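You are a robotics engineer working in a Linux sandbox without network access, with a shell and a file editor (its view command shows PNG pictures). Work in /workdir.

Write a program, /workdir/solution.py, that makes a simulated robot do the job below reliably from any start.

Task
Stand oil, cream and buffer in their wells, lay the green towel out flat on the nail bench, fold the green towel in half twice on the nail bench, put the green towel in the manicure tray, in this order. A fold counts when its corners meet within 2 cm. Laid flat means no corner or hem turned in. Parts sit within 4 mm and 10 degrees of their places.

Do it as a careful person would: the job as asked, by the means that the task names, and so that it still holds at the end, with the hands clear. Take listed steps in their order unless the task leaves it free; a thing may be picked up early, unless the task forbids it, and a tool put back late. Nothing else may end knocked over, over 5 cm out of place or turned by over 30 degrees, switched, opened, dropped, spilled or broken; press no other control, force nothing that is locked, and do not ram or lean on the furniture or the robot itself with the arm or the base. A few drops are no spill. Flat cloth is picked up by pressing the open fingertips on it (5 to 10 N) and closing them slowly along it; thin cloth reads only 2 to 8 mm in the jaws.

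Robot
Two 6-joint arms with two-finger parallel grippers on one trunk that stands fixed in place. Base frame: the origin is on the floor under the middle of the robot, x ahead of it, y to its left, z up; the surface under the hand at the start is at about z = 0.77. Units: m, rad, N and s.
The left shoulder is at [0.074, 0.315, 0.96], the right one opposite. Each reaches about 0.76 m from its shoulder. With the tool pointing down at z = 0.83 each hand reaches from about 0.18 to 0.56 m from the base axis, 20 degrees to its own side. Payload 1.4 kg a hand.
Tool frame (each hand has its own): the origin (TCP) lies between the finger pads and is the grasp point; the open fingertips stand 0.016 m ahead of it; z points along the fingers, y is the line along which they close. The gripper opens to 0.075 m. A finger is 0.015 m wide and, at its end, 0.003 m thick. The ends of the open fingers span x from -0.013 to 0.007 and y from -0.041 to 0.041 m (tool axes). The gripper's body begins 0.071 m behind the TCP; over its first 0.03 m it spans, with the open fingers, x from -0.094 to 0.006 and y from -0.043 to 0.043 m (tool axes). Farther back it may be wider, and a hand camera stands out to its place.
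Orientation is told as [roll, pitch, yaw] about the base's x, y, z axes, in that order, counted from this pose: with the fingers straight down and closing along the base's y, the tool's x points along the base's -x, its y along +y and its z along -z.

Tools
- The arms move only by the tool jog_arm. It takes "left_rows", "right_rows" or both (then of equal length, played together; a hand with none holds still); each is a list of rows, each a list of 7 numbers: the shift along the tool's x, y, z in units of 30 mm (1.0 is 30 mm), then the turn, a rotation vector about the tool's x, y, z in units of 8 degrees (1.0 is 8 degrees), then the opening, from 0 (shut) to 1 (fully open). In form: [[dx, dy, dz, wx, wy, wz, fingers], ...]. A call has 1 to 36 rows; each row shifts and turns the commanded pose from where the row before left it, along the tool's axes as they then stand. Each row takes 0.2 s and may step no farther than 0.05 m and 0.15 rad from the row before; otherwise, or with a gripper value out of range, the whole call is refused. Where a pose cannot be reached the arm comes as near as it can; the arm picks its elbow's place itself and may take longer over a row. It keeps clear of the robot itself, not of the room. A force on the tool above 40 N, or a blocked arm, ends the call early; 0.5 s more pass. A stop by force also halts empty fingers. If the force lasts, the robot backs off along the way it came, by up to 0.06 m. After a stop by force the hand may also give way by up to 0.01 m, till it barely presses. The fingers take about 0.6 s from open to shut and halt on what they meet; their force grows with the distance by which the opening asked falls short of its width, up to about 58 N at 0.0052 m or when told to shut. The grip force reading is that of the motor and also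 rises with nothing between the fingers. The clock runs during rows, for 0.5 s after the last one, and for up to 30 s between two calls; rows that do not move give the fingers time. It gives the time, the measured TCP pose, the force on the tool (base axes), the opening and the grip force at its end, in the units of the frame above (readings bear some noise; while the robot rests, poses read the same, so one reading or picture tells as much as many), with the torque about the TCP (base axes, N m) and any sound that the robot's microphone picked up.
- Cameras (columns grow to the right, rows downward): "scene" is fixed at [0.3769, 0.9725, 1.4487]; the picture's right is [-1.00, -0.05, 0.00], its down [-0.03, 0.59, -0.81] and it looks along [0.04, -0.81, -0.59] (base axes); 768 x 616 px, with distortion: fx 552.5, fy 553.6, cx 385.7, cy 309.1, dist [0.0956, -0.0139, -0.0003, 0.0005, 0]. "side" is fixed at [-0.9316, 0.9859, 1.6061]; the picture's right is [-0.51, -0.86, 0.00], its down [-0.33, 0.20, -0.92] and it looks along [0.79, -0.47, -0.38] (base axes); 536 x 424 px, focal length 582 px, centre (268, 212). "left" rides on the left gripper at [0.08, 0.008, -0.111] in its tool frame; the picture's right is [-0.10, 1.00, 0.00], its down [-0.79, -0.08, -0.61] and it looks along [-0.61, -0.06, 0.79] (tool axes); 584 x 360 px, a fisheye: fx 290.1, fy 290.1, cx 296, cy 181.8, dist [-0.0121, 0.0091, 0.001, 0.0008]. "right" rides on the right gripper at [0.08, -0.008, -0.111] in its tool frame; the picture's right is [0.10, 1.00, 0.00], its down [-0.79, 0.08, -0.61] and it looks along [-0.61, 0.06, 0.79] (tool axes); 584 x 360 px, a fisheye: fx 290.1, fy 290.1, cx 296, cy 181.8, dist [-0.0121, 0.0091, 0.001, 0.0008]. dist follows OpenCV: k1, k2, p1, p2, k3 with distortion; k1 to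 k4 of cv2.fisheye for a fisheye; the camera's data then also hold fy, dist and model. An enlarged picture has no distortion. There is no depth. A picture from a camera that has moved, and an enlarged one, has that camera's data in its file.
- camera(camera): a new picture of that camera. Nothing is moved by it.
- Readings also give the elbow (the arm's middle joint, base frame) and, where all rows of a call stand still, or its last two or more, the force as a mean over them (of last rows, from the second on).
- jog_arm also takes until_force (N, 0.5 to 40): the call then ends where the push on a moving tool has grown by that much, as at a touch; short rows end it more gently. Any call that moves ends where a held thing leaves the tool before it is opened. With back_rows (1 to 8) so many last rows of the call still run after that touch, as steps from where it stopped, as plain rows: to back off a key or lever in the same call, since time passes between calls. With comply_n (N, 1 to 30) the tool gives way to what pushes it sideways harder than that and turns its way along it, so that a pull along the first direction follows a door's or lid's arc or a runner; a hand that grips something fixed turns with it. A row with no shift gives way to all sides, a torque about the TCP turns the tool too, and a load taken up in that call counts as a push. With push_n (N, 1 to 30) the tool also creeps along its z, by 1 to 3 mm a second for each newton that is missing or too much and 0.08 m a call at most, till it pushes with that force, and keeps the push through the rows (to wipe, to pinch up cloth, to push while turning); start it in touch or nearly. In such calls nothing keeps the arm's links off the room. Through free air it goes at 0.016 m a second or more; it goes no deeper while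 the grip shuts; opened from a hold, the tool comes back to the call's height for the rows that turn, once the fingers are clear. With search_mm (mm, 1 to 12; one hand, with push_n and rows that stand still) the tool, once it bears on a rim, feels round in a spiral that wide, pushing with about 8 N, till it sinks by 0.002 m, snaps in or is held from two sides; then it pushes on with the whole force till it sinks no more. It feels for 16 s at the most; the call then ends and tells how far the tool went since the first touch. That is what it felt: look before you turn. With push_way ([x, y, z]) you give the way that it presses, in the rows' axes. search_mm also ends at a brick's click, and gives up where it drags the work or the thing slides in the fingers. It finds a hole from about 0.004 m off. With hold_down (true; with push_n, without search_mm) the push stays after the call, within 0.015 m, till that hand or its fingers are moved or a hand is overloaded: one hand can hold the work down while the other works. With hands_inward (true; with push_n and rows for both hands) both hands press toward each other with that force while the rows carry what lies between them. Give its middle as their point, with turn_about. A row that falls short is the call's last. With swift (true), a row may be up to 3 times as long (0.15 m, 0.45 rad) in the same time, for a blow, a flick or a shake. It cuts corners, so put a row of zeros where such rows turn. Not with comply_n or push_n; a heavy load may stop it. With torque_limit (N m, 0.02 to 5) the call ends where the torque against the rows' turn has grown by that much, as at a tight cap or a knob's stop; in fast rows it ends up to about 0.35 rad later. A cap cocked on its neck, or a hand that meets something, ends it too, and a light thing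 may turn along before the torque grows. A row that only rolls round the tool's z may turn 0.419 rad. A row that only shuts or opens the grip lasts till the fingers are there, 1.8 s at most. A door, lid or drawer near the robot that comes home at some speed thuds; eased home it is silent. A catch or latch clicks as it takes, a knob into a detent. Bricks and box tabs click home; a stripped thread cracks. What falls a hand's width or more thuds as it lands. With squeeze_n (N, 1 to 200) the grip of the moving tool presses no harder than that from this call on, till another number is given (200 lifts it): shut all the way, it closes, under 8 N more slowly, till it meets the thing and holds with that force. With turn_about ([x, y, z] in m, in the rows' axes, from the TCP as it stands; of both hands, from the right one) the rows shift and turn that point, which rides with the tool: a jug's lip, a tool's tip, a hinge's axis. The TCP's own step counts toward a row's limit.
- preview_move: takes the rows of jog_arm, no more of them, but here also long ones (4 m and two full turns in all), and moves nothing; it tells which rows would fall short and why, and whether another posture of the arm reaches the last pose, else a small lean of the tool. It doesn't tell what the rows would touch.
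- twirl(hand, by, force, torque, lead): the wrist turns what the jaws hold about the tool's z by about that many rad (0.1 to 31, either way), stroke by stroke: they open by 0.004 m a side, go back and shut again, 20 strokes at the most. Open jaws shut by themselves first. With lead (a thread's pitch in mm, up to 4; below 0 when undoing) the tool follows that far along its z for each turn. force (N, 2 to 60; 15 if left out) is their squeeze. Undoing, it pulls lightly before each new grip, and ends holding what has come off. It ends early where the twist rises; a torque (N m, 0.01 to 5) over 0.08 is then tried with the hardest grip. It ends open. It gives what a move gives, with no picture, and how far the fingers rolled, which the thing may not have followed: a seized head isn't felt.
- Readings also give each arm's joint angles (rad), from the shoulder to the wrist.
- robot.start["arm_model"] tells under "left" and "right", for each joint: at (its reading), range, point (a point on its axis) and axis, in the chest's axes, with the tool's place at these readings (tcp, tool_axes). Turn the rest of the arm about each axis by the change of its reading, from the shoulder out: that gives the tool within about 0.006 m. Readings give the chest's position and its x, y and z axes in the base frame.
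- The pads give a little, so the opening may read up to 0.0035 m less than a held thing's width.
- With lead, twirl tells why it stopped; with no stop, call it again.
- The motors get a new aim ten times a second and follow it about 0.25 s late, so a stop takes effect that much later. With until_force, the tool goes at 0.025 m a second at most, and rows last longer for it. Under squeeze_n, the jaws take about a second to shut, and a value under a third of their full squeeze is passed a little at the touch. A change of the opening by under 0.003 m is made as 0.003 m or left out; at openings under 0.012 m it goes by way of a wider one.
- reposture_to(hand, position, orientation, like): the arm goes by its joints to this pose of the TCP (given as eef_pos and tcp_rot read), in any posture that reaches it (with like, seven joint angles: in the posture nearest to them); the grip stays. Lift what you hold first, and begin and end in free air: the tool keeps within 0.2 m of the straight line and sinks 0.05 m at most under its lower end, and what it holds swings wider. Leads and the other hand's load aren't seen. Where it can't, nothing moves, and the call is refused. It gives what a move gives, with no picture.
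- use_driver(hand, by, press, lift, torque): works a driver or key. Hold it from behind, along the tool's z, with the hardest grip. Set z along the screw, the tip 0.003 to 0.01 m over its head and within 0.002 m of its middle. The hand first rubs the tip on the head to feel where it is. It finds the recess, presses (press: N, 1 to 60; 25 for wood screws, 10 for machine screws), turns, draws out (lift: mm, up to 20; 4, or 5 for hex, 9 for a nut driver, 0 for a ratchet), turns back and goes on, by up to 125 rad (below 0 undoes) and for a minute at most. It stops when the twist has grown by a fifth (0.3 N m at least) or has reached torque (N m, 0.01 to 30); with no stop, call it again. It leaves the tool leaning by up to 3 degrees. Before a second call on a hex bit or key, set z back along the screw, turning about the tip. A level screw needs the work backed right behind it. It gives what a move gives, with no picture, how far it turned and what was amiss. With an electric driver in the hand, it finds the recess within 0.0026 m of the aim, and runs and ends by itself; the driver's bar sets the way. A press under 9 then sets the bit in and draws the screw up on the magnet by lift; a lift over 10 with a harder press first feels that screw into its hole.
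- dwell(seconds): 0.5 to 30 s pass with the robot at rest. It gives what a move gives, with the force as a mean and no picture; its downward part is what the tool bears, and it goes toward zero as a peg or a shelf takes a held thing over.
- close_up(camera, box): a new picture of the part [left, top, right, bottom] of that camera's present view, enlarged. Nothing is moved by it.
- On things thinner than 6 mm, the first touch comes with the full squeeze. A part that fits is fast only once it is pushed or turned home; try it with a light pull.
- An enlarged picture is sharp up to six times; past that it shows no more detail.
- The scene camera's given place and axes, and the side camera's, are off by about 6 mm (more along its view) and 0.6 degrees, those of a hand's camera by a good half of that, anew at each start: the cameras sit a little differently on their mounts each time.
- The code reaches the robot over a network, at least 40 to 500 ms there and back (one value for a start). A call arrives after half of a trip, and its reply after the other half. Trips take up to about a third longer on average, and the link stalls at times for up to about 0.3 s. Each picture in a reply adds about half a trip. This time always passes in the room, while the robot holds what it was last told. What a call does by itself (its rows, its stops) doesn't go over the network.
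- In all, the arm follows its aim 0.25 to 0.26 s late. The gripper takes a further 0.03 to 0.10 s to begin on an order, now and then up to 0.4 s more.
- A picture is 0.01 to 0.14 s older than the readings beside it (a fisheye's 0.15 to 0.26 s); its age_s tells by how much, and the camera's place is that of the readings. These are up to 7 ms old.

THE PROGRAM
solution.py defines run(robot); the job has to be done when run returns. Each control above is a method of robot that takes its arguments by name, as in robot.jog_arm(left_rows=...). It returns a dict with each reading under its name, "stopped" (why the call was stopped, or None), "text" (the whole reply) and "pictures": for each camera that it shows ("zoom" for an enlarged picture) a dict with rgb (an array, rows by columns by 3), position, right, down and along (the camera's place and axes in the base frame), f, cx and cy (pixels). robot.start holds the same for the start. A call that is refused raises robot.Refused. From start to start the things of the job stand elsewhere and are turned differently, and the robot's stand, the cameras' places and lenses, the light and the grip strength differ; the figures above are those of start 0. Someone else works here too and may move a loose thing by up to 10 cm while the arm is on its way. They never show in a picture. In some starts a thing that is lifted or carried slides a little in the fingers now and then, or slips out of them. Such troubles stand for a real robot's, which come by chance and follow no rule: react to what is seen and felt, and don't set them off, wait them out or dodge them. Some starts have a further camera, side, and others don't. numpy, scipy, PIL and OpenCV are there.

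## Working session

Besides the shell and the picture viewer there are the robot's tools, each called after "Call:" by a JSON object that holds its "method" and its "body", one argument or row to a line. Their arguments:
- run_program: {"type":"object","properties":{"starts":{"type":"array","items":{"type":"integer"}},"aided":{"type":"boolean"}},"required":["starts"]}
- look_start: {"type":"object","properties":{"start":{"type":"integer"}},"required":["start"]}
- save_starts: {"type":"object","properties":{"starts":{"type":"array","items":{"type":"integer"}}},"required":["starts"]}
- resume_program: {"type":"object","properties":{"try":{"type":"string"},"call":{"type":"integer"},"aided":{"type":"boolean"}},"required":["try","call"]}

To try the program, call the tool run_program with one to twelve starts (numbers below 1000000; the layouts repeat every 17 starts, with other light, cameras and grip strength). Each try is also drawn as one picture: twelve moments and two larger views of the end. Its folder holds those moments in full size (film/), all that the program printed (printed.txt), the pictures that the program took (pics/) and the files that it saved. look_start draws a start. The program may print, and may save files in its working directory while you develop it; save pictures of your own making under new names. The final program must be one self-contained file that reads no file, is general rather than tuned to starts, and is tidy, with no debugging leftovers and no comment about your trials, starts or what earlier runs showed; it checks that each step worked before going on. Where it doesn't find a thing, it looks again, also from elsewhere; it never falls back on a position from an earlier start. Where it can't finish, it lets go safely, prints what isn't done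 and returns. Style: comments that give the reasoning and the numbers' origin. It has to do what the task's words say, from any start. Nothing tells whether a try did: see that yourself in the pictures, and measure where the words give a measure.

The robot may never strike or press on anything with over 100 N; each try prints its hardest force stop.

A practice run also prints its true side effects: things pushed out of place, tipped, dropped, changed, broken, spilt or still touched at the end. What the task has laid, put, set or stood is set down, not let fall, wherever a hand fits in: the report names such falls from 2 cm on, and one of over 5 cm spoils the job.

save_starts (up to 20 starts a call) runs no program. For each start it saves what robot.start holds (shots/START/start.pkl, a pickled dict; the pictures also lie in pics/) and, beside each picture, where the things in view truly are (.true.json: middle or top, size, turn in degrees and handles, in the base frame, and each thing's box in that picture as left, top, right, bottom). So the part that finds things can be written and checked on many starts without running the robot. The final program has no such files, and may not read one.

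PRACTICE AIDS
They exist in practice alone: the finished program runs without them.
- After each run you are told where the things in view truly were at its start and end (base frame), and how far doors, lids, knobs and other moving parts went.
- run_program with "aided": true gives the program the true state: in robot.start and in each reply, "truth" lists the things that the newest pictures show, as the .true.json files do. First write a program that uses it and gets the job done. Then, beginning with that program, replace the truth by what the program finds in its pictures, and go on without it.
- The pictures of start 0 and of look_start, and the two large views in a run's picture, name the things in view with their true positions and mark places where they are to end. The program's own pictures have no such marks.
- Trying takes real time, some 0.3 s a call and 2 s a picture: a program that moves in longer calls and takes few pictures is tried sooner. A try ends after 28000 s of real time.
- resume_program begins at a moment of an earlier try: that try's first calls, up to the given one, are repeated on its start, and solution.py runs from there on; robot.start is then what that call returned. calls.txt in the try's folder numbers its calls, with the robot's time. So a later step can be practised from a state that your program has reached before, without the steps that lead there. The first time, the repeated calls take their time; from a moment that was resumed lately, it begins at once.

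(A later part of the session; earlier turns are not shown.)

```bash
cd /workdir && for s in 57 61 51; do echo == $s; awk '/checkpoint packet/{f=1} f' runs/038_start$s/log.txt | cut -c1-260 | head -13;  grep -B1 'checkpoint packet' runs/038_start$s/log.txt | head -1 | cut -c1-300; done; grep -n "shut left\|took\|press left" runs/02[236]_*/log.txt | cut -c1-230 | tail -30
```

```text
== 57
 517.6 1798 #327 checkpoint packet
 520.8 1805 #329  tray 371 [-0.1  0.2  0. ] -0.05
 528.4 1816 #331  fold [-0.1 -1.4] lean 14
 533.8 1826 #335  press left [-0.4 -1.   5.7] [ 1.6 -2.4  7.1] lean 22 yaw -3 open 54
 536.6 1852 #336  shut left [  6.2 -31.1   6.5] 14.6 
 538.0 1864 #337  took [('left', np.float64(14.2))] [[451, -360, 25], [445, -355, 8], [436, -355, 3], [458, -339, 30]] open 0.25 top 0.826
 538.0 1864 #337  way in lean 0.25 [ 0.25 -0.27 -0.93] 15.6 76.4
 543.5 1903 #338  enters 14.0 [[497, 174, 31], [489, 173, 15], [483, 166, 9], [502, 194, 36]] open 0.24 top 0.849
 544.7 1911 #339  down [434.4 354.6 797.3] [[496, 179, 32], [487, 177, 15], [482, 171, 9], [501, 199, 36]] open 0.26 top 0.827
 551.3 1953 #346 folded twice [220.4 167.6] fill 0.94 pairs 01:[9, 2, 16] 02:[14, 8, 22] 03:[-6, -22, -5] 12:[5, 6, 6] 13:[-15, -24, -21] 23:[-20, -30, -27] [[501, 211, 31], [492, 209, 15], [487, 203, 9], [507, 233, 36]] open 0.27 top 0.821
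 551.3 1953 #346  beyond [-152.9 -110.7] [72.6 82.5]
 554.5 1959 #348  tray 309 [-0.   0.3  0. ] -0.03
 559.4 1972 #350  fold [ -3.2 -20.8] lean 4
 517.6 1798 #327 folded twice [212.8 158.7] fill 0.94 pairs 01:[6, -3, 17] 02:[15, -2, 22] 03:[-6, -20, -5] 12:[9, 1, 5] 13:[-12, -17, -22] 23:[-21, -18, -27] [[454, -351, 25], [448, -348, 8], [439, -349, 3], [460, -331, 30]] open 0.27 top 0.800
== 61
 639.9 2359 #347 checkpoint packet
 644.5 2367 #349  tray 388 [-0.3  0.4  0. ] -0.04
 652.6 2381 #351  fold [-0.1 -0.7] lean 33
 658.5 2392 #355  press left [ 1.6 -0.2 12.5] [-1.6  0.4  7.8] lean 37 yaw -5 open 55
 661.4 2402 #356  shut left [ 17.6 -33.9  21. ] 8.7 
 662.9 2406 #357  took [('left', np.float64(8.7))] [[557, -350, 8], [558, -354, 23], [537, -331, 20], [550, -337, 3]] open 0.23 top 0.846
 662.9 2407 #357  way in lean 0.58 [ 0.55 -0.22 -0.81] 15.6 77.7
 668.3 2425 #358  enters 8.7 [[601, 173, 14], [600, 169, 30], [578, 192, 26], [593, 177, 9]] open 0.24 top 0.849
 669.5 2432 #359  down [524.4 354.4 798.8] [[601, 178, 14], [600, 175, 31], [578, 197, 26], [593, 183, 9]] open 0.25 top 0.829
 676.5 2463 #366 folded twice [226.1 149.3] fill 0.94 pairs 01:[1, 3, -17] 02:[23, -20, -12] 03:[8, -5, 5] 12:[22, -23, 5] 13:[7, -8, 22] 23:[-15, 15, 17] [[601, 178, 14], [600, 175, 31], [578, 197, 26], [593, 183, 9]] open 0.27 top 0.815
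 676.5 2463 #366  beyond [-109.   -97.1] [116.1  53.1]
 681.0 2469 #368  tray 395 [-0.3  0.5  0. ] -0.03
 685.2 2476 #370   look left 260 [-1.7  0.3  0. ]
 639.9 2359 #347 folded twice [215.5 147.2] fill 0.94 pairs 01:[-1, 4, -14] 02:[27, -10, -14] 03:[9, -12, 5] 12:[28, -14, 0] 13:[10, -16, 19] 23:[-18, -2, 19] [[561, -338, 8], [562, -342, 22], [534, -328, 22], [552, -326, 3]] open 0.27 top 0.813
== 51
 515.6 1814 #306 checkpoint packet
 519.6 1823 #308  tray 337 [ 0.2 -0.2  0. ] -0.0
 527.4 1836 #310  fold [0.1 3.7] lean 9
 533.4 1845 #314  press left [ 5.3 -5.2 12.4] [ 0.3 -0.5  3.2] lean 20 yaw -2 open 55
 536.2 1864 #315  shut left [ 11.1 -30.1  12.2] 9.0 
 537.8 1877 #316  took [('left', np.float64(8.6))] [[462, -321, 31], [450, -330, 3], [465, -337, 5], [457, -336, 19]] open 0.24 top 0.834
 537.8 1877 #316  way in lean 0.15 [ 0.31  0.16 -0.94] 9.1 80.0
 544.6 1926 #317  enters 8.6 [[558, 334, 29], [533, 300, 32], [549, 303, 32], [545, 313, 35]] open 0.24 top 0.850
 545.9 1935 #318  down [468.6 484.6 797.3] [[557, 335, 29], [532, 302, 31], [547, 305, 31], [543, 314, 33]] open 0.25 top 0.828
 553.5 1976 #325 folded twice [221.8 159.5] fill 0.95 pairs 01:[27, 32, -1] 02:[11, 30, -2] 03:[14, 21, -3] 12:[-16, -2, -1] 13:[-12, -11, -2] 23:[4, -9, -1] [[557, 335, 29], [530, 303, 30], [546, 305, 31], [542, 314, 32]] open 0.27 top 0.818
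 553.5 1976 #325  beyond [ -69.1 -146. ] [93.5 74.2]
 556.9 1982 #327  tray 273 [ 0.2 -0.1  0. ] -0.01
 556.9 1982 #327 PRINT Trying again, as the hand has no room beside the towel
 515.6 1814 #306 folded twice [206. 141.] fill 0.97 pairs 01:[11, 7, 27] 02:[-4, 12, 25] 03:[4, 11, 11] 12:[-15, 5, -2] 13:[-7, 4, -16] 23:[8, -1, -14] [[460, -316, 30], [449, -322, 3], [464, -328, 5], [456, -326, 19]] open 0.27 top 0.805
runs/022_start12/log.txt:15: 360.7  269 #158  shut left [ 7.4 -5.9  5.1] 8.4 
runs/022_start12/log.txt:16: 362.6  279 #159  took [('left', np.float64(8.1))] [[508, 217, 3], [512, -169, 3], [519, -168, 7], [517, 218, 7]] open 0.47 top 0.822
runs/022_start12/log.txt:21: 398.9  447 #171  press left [ 2.2 -0.2  3.3] [-1.5 -1.2 11.1] lean 12 yaw -80 open 55
runs/022_start12/log.txt:22: 402.1  481 #173  shut left [25.9  2.7  9.5] 8.7 
runs/022_start12/log.txt:23: 404.0  494 #174  took [('left', np.float64(8.1))] [[464, 193, 8], [466, 190, 3], [493, 151, 6], [470, 194, 12]] open 0.23 top 0.833
runs/022_start12/log.txt:28: 429.0  642 #188  press left [2.2 0.6 7.8] [-3.8  0.8 17.2] lean 1 yaw -89 open 70
runs/022_start12/log.txt:29: 432.3  685 #190  shut left [15.8  3.1  8.8] 18.5 
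runs/022_start12/log.txt:30: 434.2  704 #191  took [('left', np.float64(17.6))] [[472, 173, 3], [458, 173, 11], [473, 142, 6], [481, 163, 3]] open 0.15 top 0.848
runs/022_start12/log.txt:34: 454.6  832 #203  press left [0.4 2.8 6. ] [ 7.  -7.2  9.5] lean 14 yaw -4 open 55
runs/022_start12/log.txt:35: 457.7  862 #205  shut left [ 1.1 15.3  8.4] 8.4 
runs/022_start12/log.txt:36: 459.5  873 #206  took [('left', np.float64(8.1))] [[465, 181, 3], [455, 177, 3], [451, 147, 7], [478, 176, 3]] open 0.20 top 0.827
runs/023_start12/log.txt:52: 521.7  705 #268  press left [-0.7  0.6 -0.7] [-1.8 -0.2  8.5] lean 0 yaw -90 open 48
runs/023_start12/log.txt:54: 529.9  759 #269  shut left [ 1.   1.2 -1.3] 5.0 
runs/023_start12/log.txt:56: 531.4  769 #270  took [('left', np.float64(5.0)), ('right', np.float64(5.3))] [[379, 241, 3], [382, -171, 3], [614, -167, 3], [614, 246, 3]] open 0.89 top 0.806
runs/023_start12/log.txt:64: 567.8  934 #287  took [('right', np.float64(4.5))] [[484, 140, 3], [507, -271, 3], [513, -266, 5], [494, 135, 23]] open 0.48 top 0.829
runs/023_start12/log.txt:73: 595.9 1138 #304  took [('right', np.float64(7.3))] [[491, -169, 33], [501, -273, 4], [508, -263, 11], [506, -277, 24]] open 0.24 top 0.845
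runs/023_start12/log.txt:80: 629.7 1296 #320  took [('right', np.float64(4.2))] [[451, 52, 3], [524, 66, 35], [531, 100, 19], [531, 133, 22]] open 0.25 top 0.818
runs/023_start12/log.txt:86: 659.4 1455 #336  press left [ 2.9 -2.1  6. ] [ 1.6 -1.2  5.6] lean 19 yaw -39 open 55
runs/023_start12/log.txt:87: 662.5 1486 #338  shut left [ -4.5 -16.2   2.5] 7.0 
runs/023_start12/log.txt:88: 664.2 1499 #339  took [('left', np.float64(6.7))] [[481, 44, 34], [514, -38, 37], [513, -47, 32], [513, -57, 51]] open 0.19 top 0.838
runs/023_start12/log.txt:93: 686.5 1663 #351  press left [-0.6  3.7 21.1] [-5.  -1.2 20.1] lean 2 yaw -83 open 70
runs/023_start12/log.txt:94: 690.1 1713 #353  shut left [ 5.2  9.6 21.6] 16.8 
runs/023_start12/log.txt:95: 692.1 1735 #354  took [('left', np.float64(15.4))] [[484, 496, 29], [513, 402, 29], [513, 387, 32], [518, 385, 40]] open 0.16 top 0.843
runs/026_start12/log.txt:5: 313.9   57 #141  press left [-0.9 -0.1 -0.7] [ 1.  -0.7  8.7] lean 0 yaw -89 open 48
runs/026_start12/log.txt:7: 322.1  102 #142  shut left [ 1.7  0.1 -1.2] 4.5 
runs/026_start12/log.txt:9: 323.6  114 #143  took [('left', np.float64(4.5)), ('right', np.float64(5.0))] [[378, 240, 3], [383, -171, 3], [615, -167, 3], [612, 246, 3]] open 0.89 top 0.807
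runs/026_start12/log.txt:18: 360.1  263 #159  took [('right', np.float64(6.7))] [[507, 97, 31], [508, -306, 3], [515, -303, 7], [515, 102, 36]] open 0.47 top 0.819
runs/026_start12/log.txt:50: 463.0  690 #213  press left [-1.   0.5  7.8] [ 2.5 -1.5  9.5] lean 23 yaw -3 open 55
runs/026_start12/log.txt:51: 466.1  727 #215  shut left [  8.2 -32.    9.9] 7.8 
runs/026_start12/log.txt:52: 467.8  740 #216  took [('left', np.float64(7.6))] [[507, -290, 25], [490, -320, 3], [497, -319, 7], [500, -322, 20]] open 0.24 top 0.835
```

```bash
cd /workdir && cat big.py zv.py; cat src/b_arm.py | sed -n 95,225p; cat src/g_bench.py; sed -n 62,80p src/f_cal.py
```

```text
"big.py cols width file...: raw pictures, larger"
import sys
from sv import *
ims=[]; W=int(sys.argv[2])
for pat in sys.argv[3:]:
  for f in sorted(glob.glob('runs/'+pat+'*.pkl')):
    v=load(f); t=v.d['towel']; z=W/v.rgb.shape[1]; im=cv2.resize(v.rgb,None,fx=z,fy=z,interpolation=cv2.INTER_AREA if z<1 else cv2.INTER_CUBIC)
    if t:
        C=np.array(t['own_corners'])@v.d['gauge'][0].T+v.d['gauge'][1]
        for k,q in enumerate(v.project(C)*z): cv2.putText(im,str(k),(int(q[0])-3,int(q[1])+4),0,0.4,(255,0,0),1)
    cv2.putText(im,f[5:-4],(4,14),0,0.45,(255,255,0),1); ims.append(im[:int(W*0.85)])
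save(grid(ims,int(sys.argv[1])),'a.png'); print(len(ims))
"zv.py which RUN_starts... : crops of the corner zooms, plain"
import sys
from sv import *
ims=[]; W=330
for r in sys.argv[2:]:
    fs=sorted(glob.glob(f'runs/{r}/s*_zoom.pkl'))
    for k in map(int,sys.argv[1].split(',')):
        if k>=len(fs): continue
        v=load(fs[k]); t=v.d['towel']; C=np.array(t['own_corners'])@v.d['gauge'][0].T+v.d['gauge'][1]
        uv=v.project(C); ok=[i for i in range(4) if 0<uv[i,0]<v.rgb.shape[1] and 0<uv[i,1]<v.rgb.shape[0]]
        c=uv[ok].mean(0); r_=int(0.05/np.linalg.norm(C[ok].mean(0)-v.p)*v.f[0])
        im=cv2.resize(cv2.getRectSubPix(v.rgb,(2*r_,2*r_),tuple(map(float,c))),(W,W),interpolation=cv2.INTER_CUBIC)
        for i in ok:
            q=(uv[i]-c+r_)*W/2/r_; cv2.circle(im,(int(q[0]),int(q[1])),2,(255,0,0),-1); cv2.putText(im,'%d'%(1000*C[i,2]-770),(int(q[0])+4,int(q[1])+4),0,0.35,(255,0,0),1)
        cv2.putText(im,r+' '+v.d['cam']+' %d'%r_,(4,14),0,0.45,(255,255,0),1); ims.append(im)
save(grid(ims,int(sys.argv[1].count(',')+1)*(2 if sys.argv[1].count(',')<2 else 1)),'a.png')
        return np.maximum(np.hypot(*beside.T) - self.radius, points[:, 2] - self.top).min()


def clearance(points, solids):
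    return min((solid.distance(points) for solid in solids), default=1.0)


HAND = np.vstack(hand_blocks(0.075))
# The wrist's motor, from the wrist's point and in the last link's axes, as measured in pictures of the arm.
MOTOR = np.array(list(itertools.product((-0.105, 0.035), (-0.036, 0.036), (-0.04, 0.04))))


class Arm:
    """One arm: what it reads, where it truly is, and what it was last told.

    The readings differ from the truth by an offset in each joint and a shift of the whole arm, both found by
    calibrate(). Friction makes each joint rest a little behind its command, on the side it came from.
    """

    PLAY = np.array([5, 17, 18, 14, 12, 11]) * 1e-3     # rad: measured lag of each joint behind its command
    SAG = np.array([0, 2, -5, 2, 0, 0]) * 1e-3          # rad: the part of that lag that gravity gives
    MARGIN = np.array([0.1, 0.1, 0.1, 0.05, 0.1, 0.06])  # rad kept from the joints' ends, room for the lead
    STRAIGHT = 0.25                                     # rad: a straighter elbow is too near the singularity

    def __init__(self, name, start):
        self.name = name
        self.side = 1 if name == "left" else -1
        self.chain = Chain(start["arm_model"][name], np.array(start["chest position"]))
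        self.offset, self.shift = np.zeros(6), np.zeros(3)
        self.mount_turn, self.mount_shift = np.zeros(3), np.zeros(3)
        self.fence = np.array([9.0, 9.0])   # the near right corner (x, y) of the ground that the mirror takes
        self.sides = np.zeros(6)            # the side of its play on which each joint's command lies
        self.read(start)
        self.command = self.q.copy()
        self.grip = min(self.gap / 0.075, 1.0)

    def read(self, reply):
        self.reading = (np.array(reply[self.name + "_eef_pos"]),
                        Rotation.from_euler("xyz", reply[self.name + "_tcp_rot"]).as_matrix() @ DOWN)
        self.q = self.chain.angles(reply[self.name + "_joint angles"])
        p, R = self.chain.pose(self.q)
        # The pose is read with more digits than the angles, so it refines them.
        miss = np.r_[self.reading[0] - p, 0.2 * vec_of(self.reading[1] @ R.T)]
        J = self.chain.jacobian(self.q) * np.array([1, 1, 1, 0.2, 0.2, 0.2])[:, None]
        self.q = self.q + np.linalg.solve(J.T @ J + 0.002 * np.eye(6), J.T @ miss)
        self.gap = reply[self.name + "_opening"]
        self.force = np.array(reply[self.name + "_contact_force"])

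    def pose(self, q=None):
        """The true pose of the TCP."""
        p, R = self.chain.pose((self.q if q is None else q) + self.offset)
        return p + self.shift, R

    def solve(self, p, R):
        """The readings at which the TCP truly has this pose."""
        return self.chain.solve(np.asarray(p) - self.shift, R) - self.offset

    def trespass(self, q):
        """How far the hand or the wrist reaches over the fence, whose side slants so that paths can round it."""
        points, link, R = self.chain.frames(q + self.offset)
        body = points[-1] + self.shift + np.vstack([(self.chain.tcp + HAND) @ R.T, MOTOR @ link.T])
        return np.max(body[:, 0] - self.fence[0] - 2 * np.maximum(self.fence[1] - body[:, 1], 0))

    def room(self, p, R):
        """How far (rad) the pose keeps from the joints' limits and the fence; negative if it is not to be had."""
        q = self.solve(p, R)
        joints = min(np.min(q - self.chain.low - self.MARGIN), np.min(self.chain.high - self.MARGIN - q),
                     q[2] - self.STRAIGHT)
        return joints if joints < 0 else min(joints, -5 * self.trespass(q))

    def outward(self, p):
        """The heading from the turret to a point: the yaw at which the arm reaches farthest."""
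        return heading(np.asarray(p)[:2] - self.chain.base[:2])

    def least_lean(self, p, yaw, least=0.0, most=1.6):
        """The smallest lean at which the tool reaches p with this yaw, or None."""
        for lean in np.arange(least, most + 1e-6, 0.025):
            if self.room(p, aim(yaw, lean)) > 0.02:
                return lean
        return None

    def tool_at(self, tip, yaw, least=0.0):
        """Axes that bring the fingertips to a place, as upright as may be; the yaw gives way if it must."""
        out = self.outward(tip)
        for share in (1, 0.8, 0.6, 0.4, 0.2, 0):
            for lean in np.arange(least, 1.6, 0.025):
                R = aim(out + share * wrap(yaw - out), lean)
                # Leant far over, the camera hangs lower than the fingertips.
                if self.room(tip - R @ TIP, R) > 0.02 and tip[2] + (R @ [0.092, 0, -0.117])[2] > BENCH_Z + 0.012:
                    return R
        raise Lost("a place is out of the %s arm's reach" % self.name)

    def view_of(self, xy, yaw):
        """A pose from which the hand's camera sees a place on the bench from 0.3 m above it."""
        for lean, ahead in itertools.product(np.arange(0, 1.0, 0.05), (0.36, 0.2)):
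            R = aim(yaw, lean)
            # Up to 0.55 rad ahead of the fingers' own line, nothing of the hand is in the camera's way.
            p = at(xy[:2] - way(yaw) * 0.3 * np.tan(lean + ahead), BENCH_Z + 0.3) - R @ [0.08, 0, -0.111]
            if self.room(p, R) > 0.02:
                return p, R
        raise Lost("the %s hand cannot look there" % self.name)

    def yaw(self):
        return heading(self.pose()[1][:, 1]) - np.pi / 2

    def lean(self):
        return np.arccos(np.clip(-self.pose()[1][2, 2], -1, 1))

    def tip(self):
        p, R = self.pose()
        return p + R @ TIP

    def lead(self, path):
        """Commands for a path of angles: each joint is told to run ahead by its play, the way it moves."""
        ahead = np.clip(self.command - self.q - self.SAG, -1.4 * self.PLAY, 1.4 * self.PLAY)
        before, commands = self.q, []
        for q in path:
            step = q - before
            goal = np.sign(step) * np.maximum(0.85 * self.PLAY, np.sign(step) * ahead)
            ahead = ahead + np.clip(goal - ahead, -8 * abs(step), 8 * abs(step))
            commands.append(self.limited(q + ahead + self.SAG))
            before = q
        return commands

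    def limited(self, q):
        return np.clip(q, np.maximum(self.chain.low + 0.015, [-9, -9, 0.12, -9, -9, -9]), self.chain.high - 0.015)

    def row(self, q0, q1, grip):
        (p0, R0), (p1, R1) = self.chain.pose(q0), self.chain.pose(q1)
        return [*(R0.T @ (p1 - p0) / 0.03).tolist(), *(np.degrees(vec_of(R0.T @ R1)) / 8).tolist(), float(grip)]



class Bench:
    """The free stretch of bench to the right of the tray.

    A place on it is given as u from the front edge, v to the left of its middle and h above it.
    """

    def __init__(self, views, tray):
        plan = Plan(tray.p[:2] - [0.3, 0.9], tray.p[:2] + [0.3, 0.1], 0.002)
        xs, ys = plan.xy[:, 0, 0], plan.xy[0, :, 1]
        self.tray_side = tray_side = tray.box(0)[:, 1].min()
        beside = (ys < tray_side - 0.02) & (ys > tray_side - 0.3)
        # The bench is a warmer colour than the floor and all that stands on it. Each camera has its own cast,
        # so warmth is counted in units of what that camera sees beside the tray.
        maps = []
        for view in views:
            r, _, b = np.moveaxis(blurred(view.rgb, 1.0), -1, 0)
            warmth = plan.draw(view, np.where(view.hidden(), np.float32("nan"), (r - b) / (r + b + 20)), BENCH_Z, np.nan)
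            patch = warmth[abs(xs - tray.p[0] - 0.03) < 0.13][:, beside]
            if np.isfinite(patch).mean() > 0.1:
                maps.append(warmth / np.nanmedian(patch))
        maps = np.array(maps)
        rise = np.nansum(np.clip(maps[:, 3:] - maps[:, :-3], -0.3, 0.3)[:, :, beside], axis=(0, 2))
        self.edge = xs[np.argmax(rise * (xs[3:] < tray.p[0] - 0.1))] + 1.5 * plan.step
        # A tall thing hides bench from some cameras only, so a spot is bare if any of them sees it bare.
        bare = np.nan_to_num(maps).max(0) > 0.72
        taken = lambda near, far: bare[(xs > self.edge + near) & (xs < self.edge + far)].mean(0) < 0.4
        right = ys[taken(0.26, 0.32) & (ys < tray_side - 0.1)].max(initial=ys[0])
        self.middle = min((right + tray_side) / 2, right + 0.24)
        # The blurriest picture sets each border, about 1 cm inside the mirror's foot.
        self.mirror_end = ys[taken(0.335, 0.385) & (ys > self.middle)].min(initial=ys[-1]) - 0.02
        # The dust extractor is 75 mm high, and its knob reaches to 0.22 m from the edge.
        self.extractor = Solid([self.edge + 0.33, right - 0.15], BENCH_Z + 0.075, (0.11, 0.153))

    def place(self, u, v, h=0.0):
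        return np.array([self.edge + u, self.middle + v, BENCH_Z + h])
        log("tray", mm(tray.p), round(np.degrees(tray.yaw)), "support %.2f" % support)
        if support > 0.2:
            return tray, view
    raise Trouble("the manicure tray is not in sight")


def track_tray(rig, tray):
    """The tray as it stands now, and an enlarged picture of it and its surroundings from the scene camera."""
    for _ in range(3):
        rig.park()
        view = rig.look(None, tray.box(0.07, 0.1))
        given = copy.copy(view)
        count, _ = search_camera(view, tray, 0.012, 0.01)
        ends = given.on_level(view.project(tray.to_base([[-0.1, 0, 0], [0.1, 0, 0]])), Tray.TOP)
        now = Tray(ends.mean(0), heading(ends[1] - ends[0]))
        log(' tray', count, mm(now.p - tray.p), round(np.degrees(wrap(now.yaw - tray.yaw)), 2))
        if count >= 50 and np.abs(now.box(0) - tray.box(0)).max() < 0.002:
            return tray, view
        tray = now if count >= 50 else find_tray(rig)[0]
```

```bash
cd /workdir && cat t_e.py; python3 t_e.py 2>&1 | tail -40; cat src/j_spread.py
```

```text
import re,glob,numpy as np
def C(l): return np.array(eval(re.search(r'(\[\[-?\d+, -?\d+, -?\d+\].*?\]\]) open',l).group(1)),float)
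def nums(l): return [float(x) for x in re.findall(r'-?\d+\.?\d*',l)]
rows=[]
for f in sorted(glob.glob('runs/03[5-9]_*/log.txt')+glob.glob('runs/04*/log.txt')):
    L=[re.sub(r'^ *[\d.]+ +\d+ #\d+','',l).replace('np.float64','') for l in open(f)]
    for k,l in enumerate(L):
        if 'folded once' in l and 'pairs' in l and not any('folded once' in x for x in L[max(k-3,0):k]):
            back=lambda pat,n=0:[x for x in L[:k] if re.search(pat,x)][-1-n]
            try:
                flat=C(back('inspect')); took=C(back(' took')); hang=C(back(' hangs')); fin=C(l)
            except Exception as e: continue
            for side,n in (('left',1),('right',0)):
                idx=np.argsort(flat[:,1]*(1 if side=='left' else -1))[2:]; B,T=idx[np.argsort(flat[idx,0])]
                tr=nums(back('  true ',n))[0]; pr=nums(back('press '+side)); sh=nums(back('shut '+side))
                c0=(flat[B,0]+flat[T,0])/2; hand=c0+sh[0]-tr
                a=took[B,0]+took[T,0]-2*hand
                print(f[5:16],side[0],'dpress %5.1f dshut %5.1f z %4.1f F %4.1f gap %.1f | drawB %3.0f drawT %3.0f asym %5.1f s_took %3.0f | hang %4.0f splay %3.0f s %3.0f | e %3.0f s %3.0f'%(pr[0]-tr,sh[0]-tr,pr[2],pr[5],sh[3],took[B,0]-flat[B,0],flat[T,0]-took[T,0],a,(took[T,1]-took[B,1])-(flat[T,1]-flat[B,1]),hang[B,2]-hang[T,2],hang[T,0]-hang[B,0],hang[T,1]-hang[B,1],fin[T,0]-fin[B,0],fin[T,1]-fin[B,1]))
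                rows.append((pr[0]-tr,sh[0]-tr,a,hang[B,2]-hang[T,2],fin[T,0]-fin[B,0]))
R=np.array(rows); print(np.round(np.corrcoef(R.T),2), R.mean(0).round(1), R.std(0).round(1))
037_start17 l dpress   3.8 dshut   6.6 z -1.4 F  8.1 gap 3.6 | drawB  27 drawT  15 asym  -1.2 s_took  -9 | hang   -8 splay  31 s  -2 | e   9 s  -8
037_start17 r dpress  -3.2 dshut   0.6 z -5.7 F  7.6 gap 3.8 | drawB  20 drawT  19 asym  -0.2 s_took  -2 | hang    1 splay   7 s  -6 | e  16 s  -5
037_start20 l dpress   1.5 dshut   6.8 z  6.4 F  5.5 gap 3.9 | drawB  42 drawT  16 asym  12.4 s_took -16 | hang  -11 splay  11 s -17 | e   4 s -16
037_start20 r dpress   2.1 dshut  11.6 z -1.5 F  6.3 gap 3.9 | drawB  37 drawT  13 asym   0.8 s_took  -4 | hang  -14 splay  14 s -17 | e -12 s -19
037_start31 l dpress   3.5 dshut   3.2 z  6.9 F  8.7 gap 4.4 | drawB  24 drawT  25 asym  -7.4 s_took -12 | hang  -13 splay  30 s -12 | e  -6 s -10
037_start31 r dpress   3.8 dshut   6.4 z -6.2 F  7.6 gap 4.2 | drawB  27 drawT  18 asym  -3.8 s_took   7 | hang   -2 splay   7 s -21 | e  12 s  -9
037_start32 l dpress   3.5 dshut   3.9 z  0.9 F  5.2 gap 4.0 | drawB  25 drawT  24 asym  -6.8 s_took -14 | hang   -7 splay  43 s -12 | e   4 s -16
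037_start32 r dpress   2.5 dshut   6.9 z -1.0 F 12.0 gap 4.0 | drawB  29 drawT  13 asym   2.2 s_took  -1 | hang  -14 splay  59 s -10 | e   2 s -18
038_start51 l dpress  -0.5 dshut  -0.1 z  0.1 F  7.1 gap 4.0 | drawB  15 drawT  18 asym  -2.8 s_took -12 | hang  -10 splay   9 s -23 | e   1 s -13
038_start51 r dpress  -1.3 dshut  -0.6 z -2.3 F  8.3 gap 4.3 | drawB  22 drawT  20 asym   3.2 s_took  -1 | hang   -1 splay   5 s -11 | e  16 s  -7
038_start52 l dpress   1.6 dshut  -0.5 z  3.2 F  8.3 gap 4.1 | drawB  31 drawT  20 asym  12.0 s_took -11 | hang   -5 splay  26 s -10 | e  10 s -10
038_start52 r dpress   3.2 dshut   6.1 z -2.0 F  9.4 gap 4.3 | drawB  29 drawT  21 asym  -4.2 s_took  -2 | hang   -9 splay   7 s -15 | e   4 s -10
038_start57 l dpress   7.7 dshut   8.1 z -2.7 F  6.2 gap 5.8 | drawB  18 drawT  33 asym -31.2 s_took  -4 | hang  -29 splay  19 s  -2 | e  -8 s   1
038_start57 r dpress   6.1 dshut   9.0 z -1.5 F  9.4 gap 4.9 | drawB  25 drawT  13 asym  -6.0 s_took  11 | hang    1 splay  11 s  -1 | e   9 s   1
038_start61 l dpress  -1.9 dshut   8.1 z  4.7 F  8.1 gap 3.9 | drawB  54 drawT   8 asym  29.8 s_took -14 | hang   18 splay  10 s -12 | e  27 s -12
038_start61 r dpress  -2.5 dshut   7.8 z  2.1 F  7.5 gap 4.2 | drawB  54 drawT  11 asym  27.4 s_took  -8 | hang   -6 splay  10 s -14 | e   9 s -13
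038_start64 l dpress   5.5 dshut   6.1 z -1.7 F  8.6 gap 4.1 | drawB  19 drawT  29 asym -22.2 s_took -12 | hang  -36 splay  57 s -21 | e  -7 s  -9
038_start64 r dpress   0.6 dshut   0.2 z  0.4 F  6.0 gap 4.2 | drawB  23 drawT  26 asym  -3.4 s_took  -3 | hang  -14 splay  13 s -17 | e  -7 s -11
[[ 1.    0.41 -0.75 -0.58 -0.53]
 [ 0.41  1.    0.01 -0.1  -0.16]
 [-0.75  0.01  1.    0.73  0.63]
 [-0.58 -0.1   0.73  1.    0.86]
 [-0.53 -0.16  0.63  0.86  1.  ]] [ 2.   5.  -0.1 -8.8  4.6] [ 2.9  3.6 14.2 11.3  9.8]


class Spreader:
    """Lays the towel out flat, with its long sides along the bench.

    Whatever the towel hangs from, its lowest point is a true corner, and when it is then drawn down onto the bench
    that corner trails. So each lay hands over a corner to pinch for the next, till both ends of a long hem are held.
    """

    def __init__(self, hands):
        self.hands, self.rig, self.bench = hands, hands.rig, hands.bench
        self.takes = 0
        self.trailing = None    # the way to the end that trailed when the towel was last laid, if it has a corner there

    def inspect(self):
        """The towel as both hands see it; if they do not, the scene camera shows them where to look."""
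        hands = self.hands
        for v in (0.17, 0.32, 0.17):
            cloth = hands.survey({arm: self.bench.place(0.09, v * arm.side) for arm in self.rig.arms}, yaw=0.0, twice=True)
            if cloth.area > 0.1 * LONG * SHORT:
                return cloth
            cloth = hands.overview()
            if cloth.area > 0.05 * LONG * SHORT:
                return hands.survey({self.rig.right: cloth.plan.xy[cloth.mask].mean(0)}, twice=True)
        raise Trouble("the towel is nowhere to be seen")

    def take_corner(self, cloth):
        """Take the towel with the right hand: by a corner that lies free, or else by a tip of its outline."""
        hands, arm, middle = self.hands, self.rig.right, cloth.plan.xy[cloth.mask].mean(0)
        self.takes += 1
        tips = [(cloth.extreme(way(angle)), way(angle)) for angle in np.radians(np.arange(0, 360, 30))]
        corners = [corner[:2] for corner in cloth.free_corners()]
        # A fold can look like a corner. A true one is likeliest where the towel trailed, or where it sticks out farthest.
        reach = lambda tip: dist(tip[0], middle) if self.trailing is None else np.dot(tip[0], self.trailing)
        for group in (corners, tips):
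            group.sort(key=reach, reverse=self.takes % 5 != 0)  # now and then the order changes, to get out of a rut
        for corner, pointing in corners + tips:
            if hands.can_pinch(arm, cloth, corner, -pointing):
                self.rig.park(self.rig.left)
                return hands.pinch(arm, cloth, corner, pointing, -pointing)
        raise Lost("the towel lies out of the right hand's reach")

    def drag(self):
        """Hang the towel from the right hand and draw it down to the right. Returns it as the left hand then sees it."""
        hands, arm, place, edge = self.hands, self.rig.right, self.bench.place, self.bench.edge
        for deeper in (0.0, 0.04, 0.07):
            # It hangs as far to the left as the arm gets, and comes down in front of the extractor. On a distant bench
            # it stays nearer the edge, so that the other hand can reach its end.
            u = np.clip(0.52 - edge, 0.14, 0.17) + deeper
            v = next((v for v in np.arange(0.14, -0.1, -0.02)
                      if arm.least_lean(place(u, v, 0.49), arm.outward(place(u, v)), most=1.5) is not None), -0.1)
            top, end = place(u, v, 0.49), place(0.125 + deeper / 2, max(v - 0.5, -0.41), 0.02)
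            hands.carry({arm: [(arm.tip() + [0, 0, 0.12], arm.yaw()), (top, None)]}, 0.25, rest=3)
            log(' hung', round(v, 2), mm(arm.gap), tw())
            # The hand's last turn decides which flap falls on top, so it differs from one take to the next.
            hands.carry({arm: [(top - [0, 0, 0.035], None), (end, (-0.7, 0.0, 0.9)[self.takes % 3])]})
            self.trailing = unit((top - end)[:2])
            cloth = hands.survey({self.rig.left: arm.tip()[:2] + 0.34 * self.trailing}, twice=True)
            # The bench is slippery: with 15 cm of the towel over its edge, all of it may slide off when it is let go.
            overhang = (cloth.mask & (cloth.plan.xy[..., 0] < edge)).any(0).sum() * cloth.plan.step
            log(' dragged', 'overhang', mm(overhang), tw())
            if overhang < 0.15:
                break
        return cloth

    def join(self, arm, cloth, corner, pointing):
        """Take a corner with the free hand, and lay the towel out between the two, away from the robot.

        It is first let down beyond the bench's edge, which then combs its lower end back.
        """
        hands, chord = self.hands, self.rig.other(arm).tip()[:2] - corner
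        hands.pinch(arm, cloth, corner, pointing, chord)
        # The towel has lain that long between the two places, so this span cannot strain it.
        span = np.linalg.norm(chord) - hands.holding[arm]
        hands.stretched(span, [(0.08, 0.12), (0.06, 0.295), (-0.035, 0.295)], 0.2, 3)
        log(' hangs', mm(span), tw())
        hands.stretched(span, [(-0.035, 0.215), (0.1, 0.175), (0.29, 0.025)])
        self.trailing = np.array([-1.0, 0.0])
        log(' laid out', tw())

    def open_out(self):
        """With a corner in the right hand, try to get hold of both ends of a long hem, and lay the towel by them.

        The left hand takes the trailing corner, which is the opposite one. The other two hang down as flaps and trail
        when laid. Each has a long hem to the hand on the far side from it, and the upper one can be taken in exchange.
        """
        hands, (left, right) = self.hands, self.rig.arms
        cloth, grip = self.drag(), right.tip()
        tail = cloth.extreme(self.trailing)
        log(' length', mm(dist(tail, grip[:2])))
        if dist(tail, grip[:2]) < 0.27 or not hands.can_pinch(left, cloth, tail, -self.trailing):
            raise Lost("no corner trails within the left hand's reach")
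        hands.carry({right: [(grip + at(0.025 * self.trailing, 0), 0.0)]})  # slack for the pinch
        self.join(left, cloth, tail, self.trailing)
        # The hand with the poorer hold lets go to have a look: more than 6 mm in the jaws is more than one corner.
        arm, other = (right, left) if right.gap > max(0.006, left.gap) else (left, right)
        spot, grip = arm.tip()[:2], other.tip()[:2]
        hands.release([arm])
        cloth = hands.survey({arm: self.bench.place(0.08, 0.05 * arm.side)}, yaw=0.0, twice=True)
        for taker, holder in ((arm, grip), (other, spot)):
            option = cloth.hem_toward(holder)
            log(' swap', taker.name, option is not None)
            if option and hands.can_pinch(taker, cloth, option[0], holder - option[0]):
                if taker is other:
                    # The upper flap is the other hand's to take, so this one goes back to its own corner.
                    outward, near = unit(spot - grip), hands.survey({arm: spot - [0.03, 0]})
                    hands.pinch(arm, near, near.extreme(outward, spot, 0.09), outward, option[0] - spot)
                    hands.release([other])
                self.join(taker, cloth, *option)
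                break
        hands.release(list(hands.holding))

    def hem_pinch(self, arm, cloth, corner, along):
        """A pinch that closes across the near hem, 3 cm from its end, or farther in if the hand needs the room."""
        hands, yaw = self.hands, heading(-arm.side * along)
        for inset in (0.03, 0.05, 0.07):
            xy = hands.footing(cloth, corner - arm.side * inset * along - 0.02 * left_of(along), hands.OPENING, yaw)
            if xy is not None:
                R = hands.steady(arm, [at(xy, BENCH_Z + h) for h in (-0.01, 0.03)], yaw)
                if hands.is_clear(xy, R, hands.OPENING):
                    return xy, R
        raise Lost("the %s hand finds no pinch on the hem" % arm.name)

    def near_hem(self, cloth):
        """For each arm its end of the hem next to the robot; or None if no long hem lies there to be taken."""
        ends = {arm: cloth.extreme(np.array([-1.0, arm.side])) for arm in self.rig.arms}
        chord, share = ends[self.rig.left] - ends[self.rig.right], cloth.area / LONG / SHORT
        log('near hem', mm(np.linalg.norm(chord)), 'area %.2f' % share)
        # Of a towel that is mostly open, a hem will do that has a corner turned in.
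        if share < 0.58 or np.linalg.norm(chord) < (LONG - 0.09 if share > 0.8 else LONG - 0.05):
            return None
        try:
            for arm, end in ends.items():
                self.hem_pinch(arm, cloth, end, unit(chord))
        except Lost:
            return None
        return ends

    def take_hem(self, cloth, ends):
        """Pinch up the near hem across its length, so that the towel will hang free of ribs. Returns the taut span."""
        hands, rig, self.trailing = self.hands, self.rig, None
        along = unit(ends[rig.left] - ends[rig.right])
        places = {arm: self.hem_pinch(arm, cloth, end, along) for arm, end in ends.items()}
        hands.hover(places, hands.OPENING, 0.06)
        insets = 0.0
        for arm in rig.arms:
            near = Cloth([rig.look(arm)])
            end = near.extreme(arm.side * along + left_of(along), ends[arm], 0.06)
            try:
                places[arm] = self.hem_pinch(arm, near, end, along)
            except Lost:
                if dist(end, ends[arm]) > 0.025:
                    raise
            insets += arm.side * np.dot(end - places[arm][0], along)
            log(' hem', arm.name, 'true off', mm(off_corner(end)), 'pinch', mm(places[arm][0] - end), 'moved', mm(end - ends[arm]))
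        hands.lift({arm: (xy, R, (0, 0)) for arm, (xy, R) in places.items()})
        # What slack the hem has is drawn out, but by no more than the arms would give if it had none.
        apart = dist(*(xy for xy, _ in places.values()))
        return np.clip(np.clip(LONG + 0.005 - insets, apart, apart + 0.03), 0.26, 0.35)

    def lay_outward(self, span):
        """Let the towel down beyond the bench's edge and draw it away from the robot, which turns it over."""
        self.hands.curtain(span, [(0.08, 0.12), (0.04, 0.245), (-0.05, 0.245)], 0.18, rest=2)
        log(' hangs', mm(span), [round(np.degrees(a.lean())) for a in self.rig.arms], tw())
        self.hands.curtain(span, [(-0.05, 0.175), (0.09, 0.14), (0.27, 0.022)], 0.15)
        log(' laid out', tw())
        self.hands.release(self.rig.arms, 0.04)

    def lay_inward(self, span):
        """Hang the towel, 0.205 m deep, over the place of its far hem and draw it down toward the robot."""
        hands = self.hands
        hands.curtain(span, [(0.1, 0.14), (0.24, 0.245), (0.345, 0.235)], 0.18, rest=3)
        log(' hangs in', mm(span), [round(np.degrees(a.lean())) for a in self.rig.arms], tw())
        # A shallow descent at the touch drags the lower hem a little, so that it cannot curl under.
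        hands.curtain(span, [(0.33, 0.226), (0.255, 0.18), (0.18, 0.115), (0.112, 0.04), (0.085, 0.012)], 0.11)
        log(' down', [mm(a.tip()) for a in self.rig.arms], tw())
        hands.release(self.rig.arms, hands.OPENING, dict.fromkeys(self.rig.arms, (-1, 0, 0)))

    @staticmethod
    def is_flat(cloth):
        """A corner that is turned in is missing from the outline, and a hem that is turned in makes it short."""
        free = [corner for corner, _, _ in cloth.free_corners()]
        if cloth.area < 0.92 * LONG * SHORT or not free:
            return False
        box = cloth.rectangle()
        corners = np.array([min(free, key=lambda corner: dist(corner, place)) for place in box])
        sides = np.linalg.norm(corners - np.roll(corners, -1, axis=0), axis=1)
        log('flat?', mm(sides), mm(np.linalg.norm(corners - box, axis=1)), 'area %.3f' % (cloth.area / LONG / SHORT))
        # The least that this towel turns in is 2 cm; the cameras measure a side to within 1 cm.
        return (np.linalg.norm(corners - box, axis=1).max() < 0.04 and min(sides[::2]) > LONG - 0.014
                and min(sides[1::2]) > SHORT - 0.025 and np.mean(sides[1::2]) > SHORT - 0.02)

    def run(self):
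        """Returns the towel lying flat."""
        hands, lays = self.hands, ""    # the lays by a hem since the last drag: i for inward, o for outward
        for _ in range(24):
            try:
                cloth = self.inspect()
                log('inspect', tw())
                if self.is_flat(cloth):
                    return cloth
                if self.rig.reply['time'] > TMAX: break  #DEV
                ends = self.near_hem(cloth) if len(lays) < 8 else None
                if not ends:
                    lays = ""
                    self.take_corner(cloth)
                    self.open_out()
                    continue
                free = all(any(dist(end, corner[0]) < 0.012 for corner in cloth.free_corners()) for end in ends.values())
                lays += "-"
                span = self.take_hem(cloth, ends)
                # Only the inward lay leaves the held hem flat, but it keeps whatever is turned in at that hem. So if
                # the jaws read two layers or a corner is missing, that hem is first made the one that hangs free.
                single = max(arm.gap for arm in self.rig.arms) < 0.0063
                inward = single and (free or "i" not in lays[-2:]) and not lays.endswith("ii-")
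                lays = lays[:-1] + "oi"[int(inward)]
                log(' lays', lays, 'free', free)
                (self.lay_inward if inward else self.lay_outward)(span)
            except Lost as lost:
                print("Trying again, as", lost)
                hands.put_down()
        raise Trouble("the towel does not come to lie flat")
```

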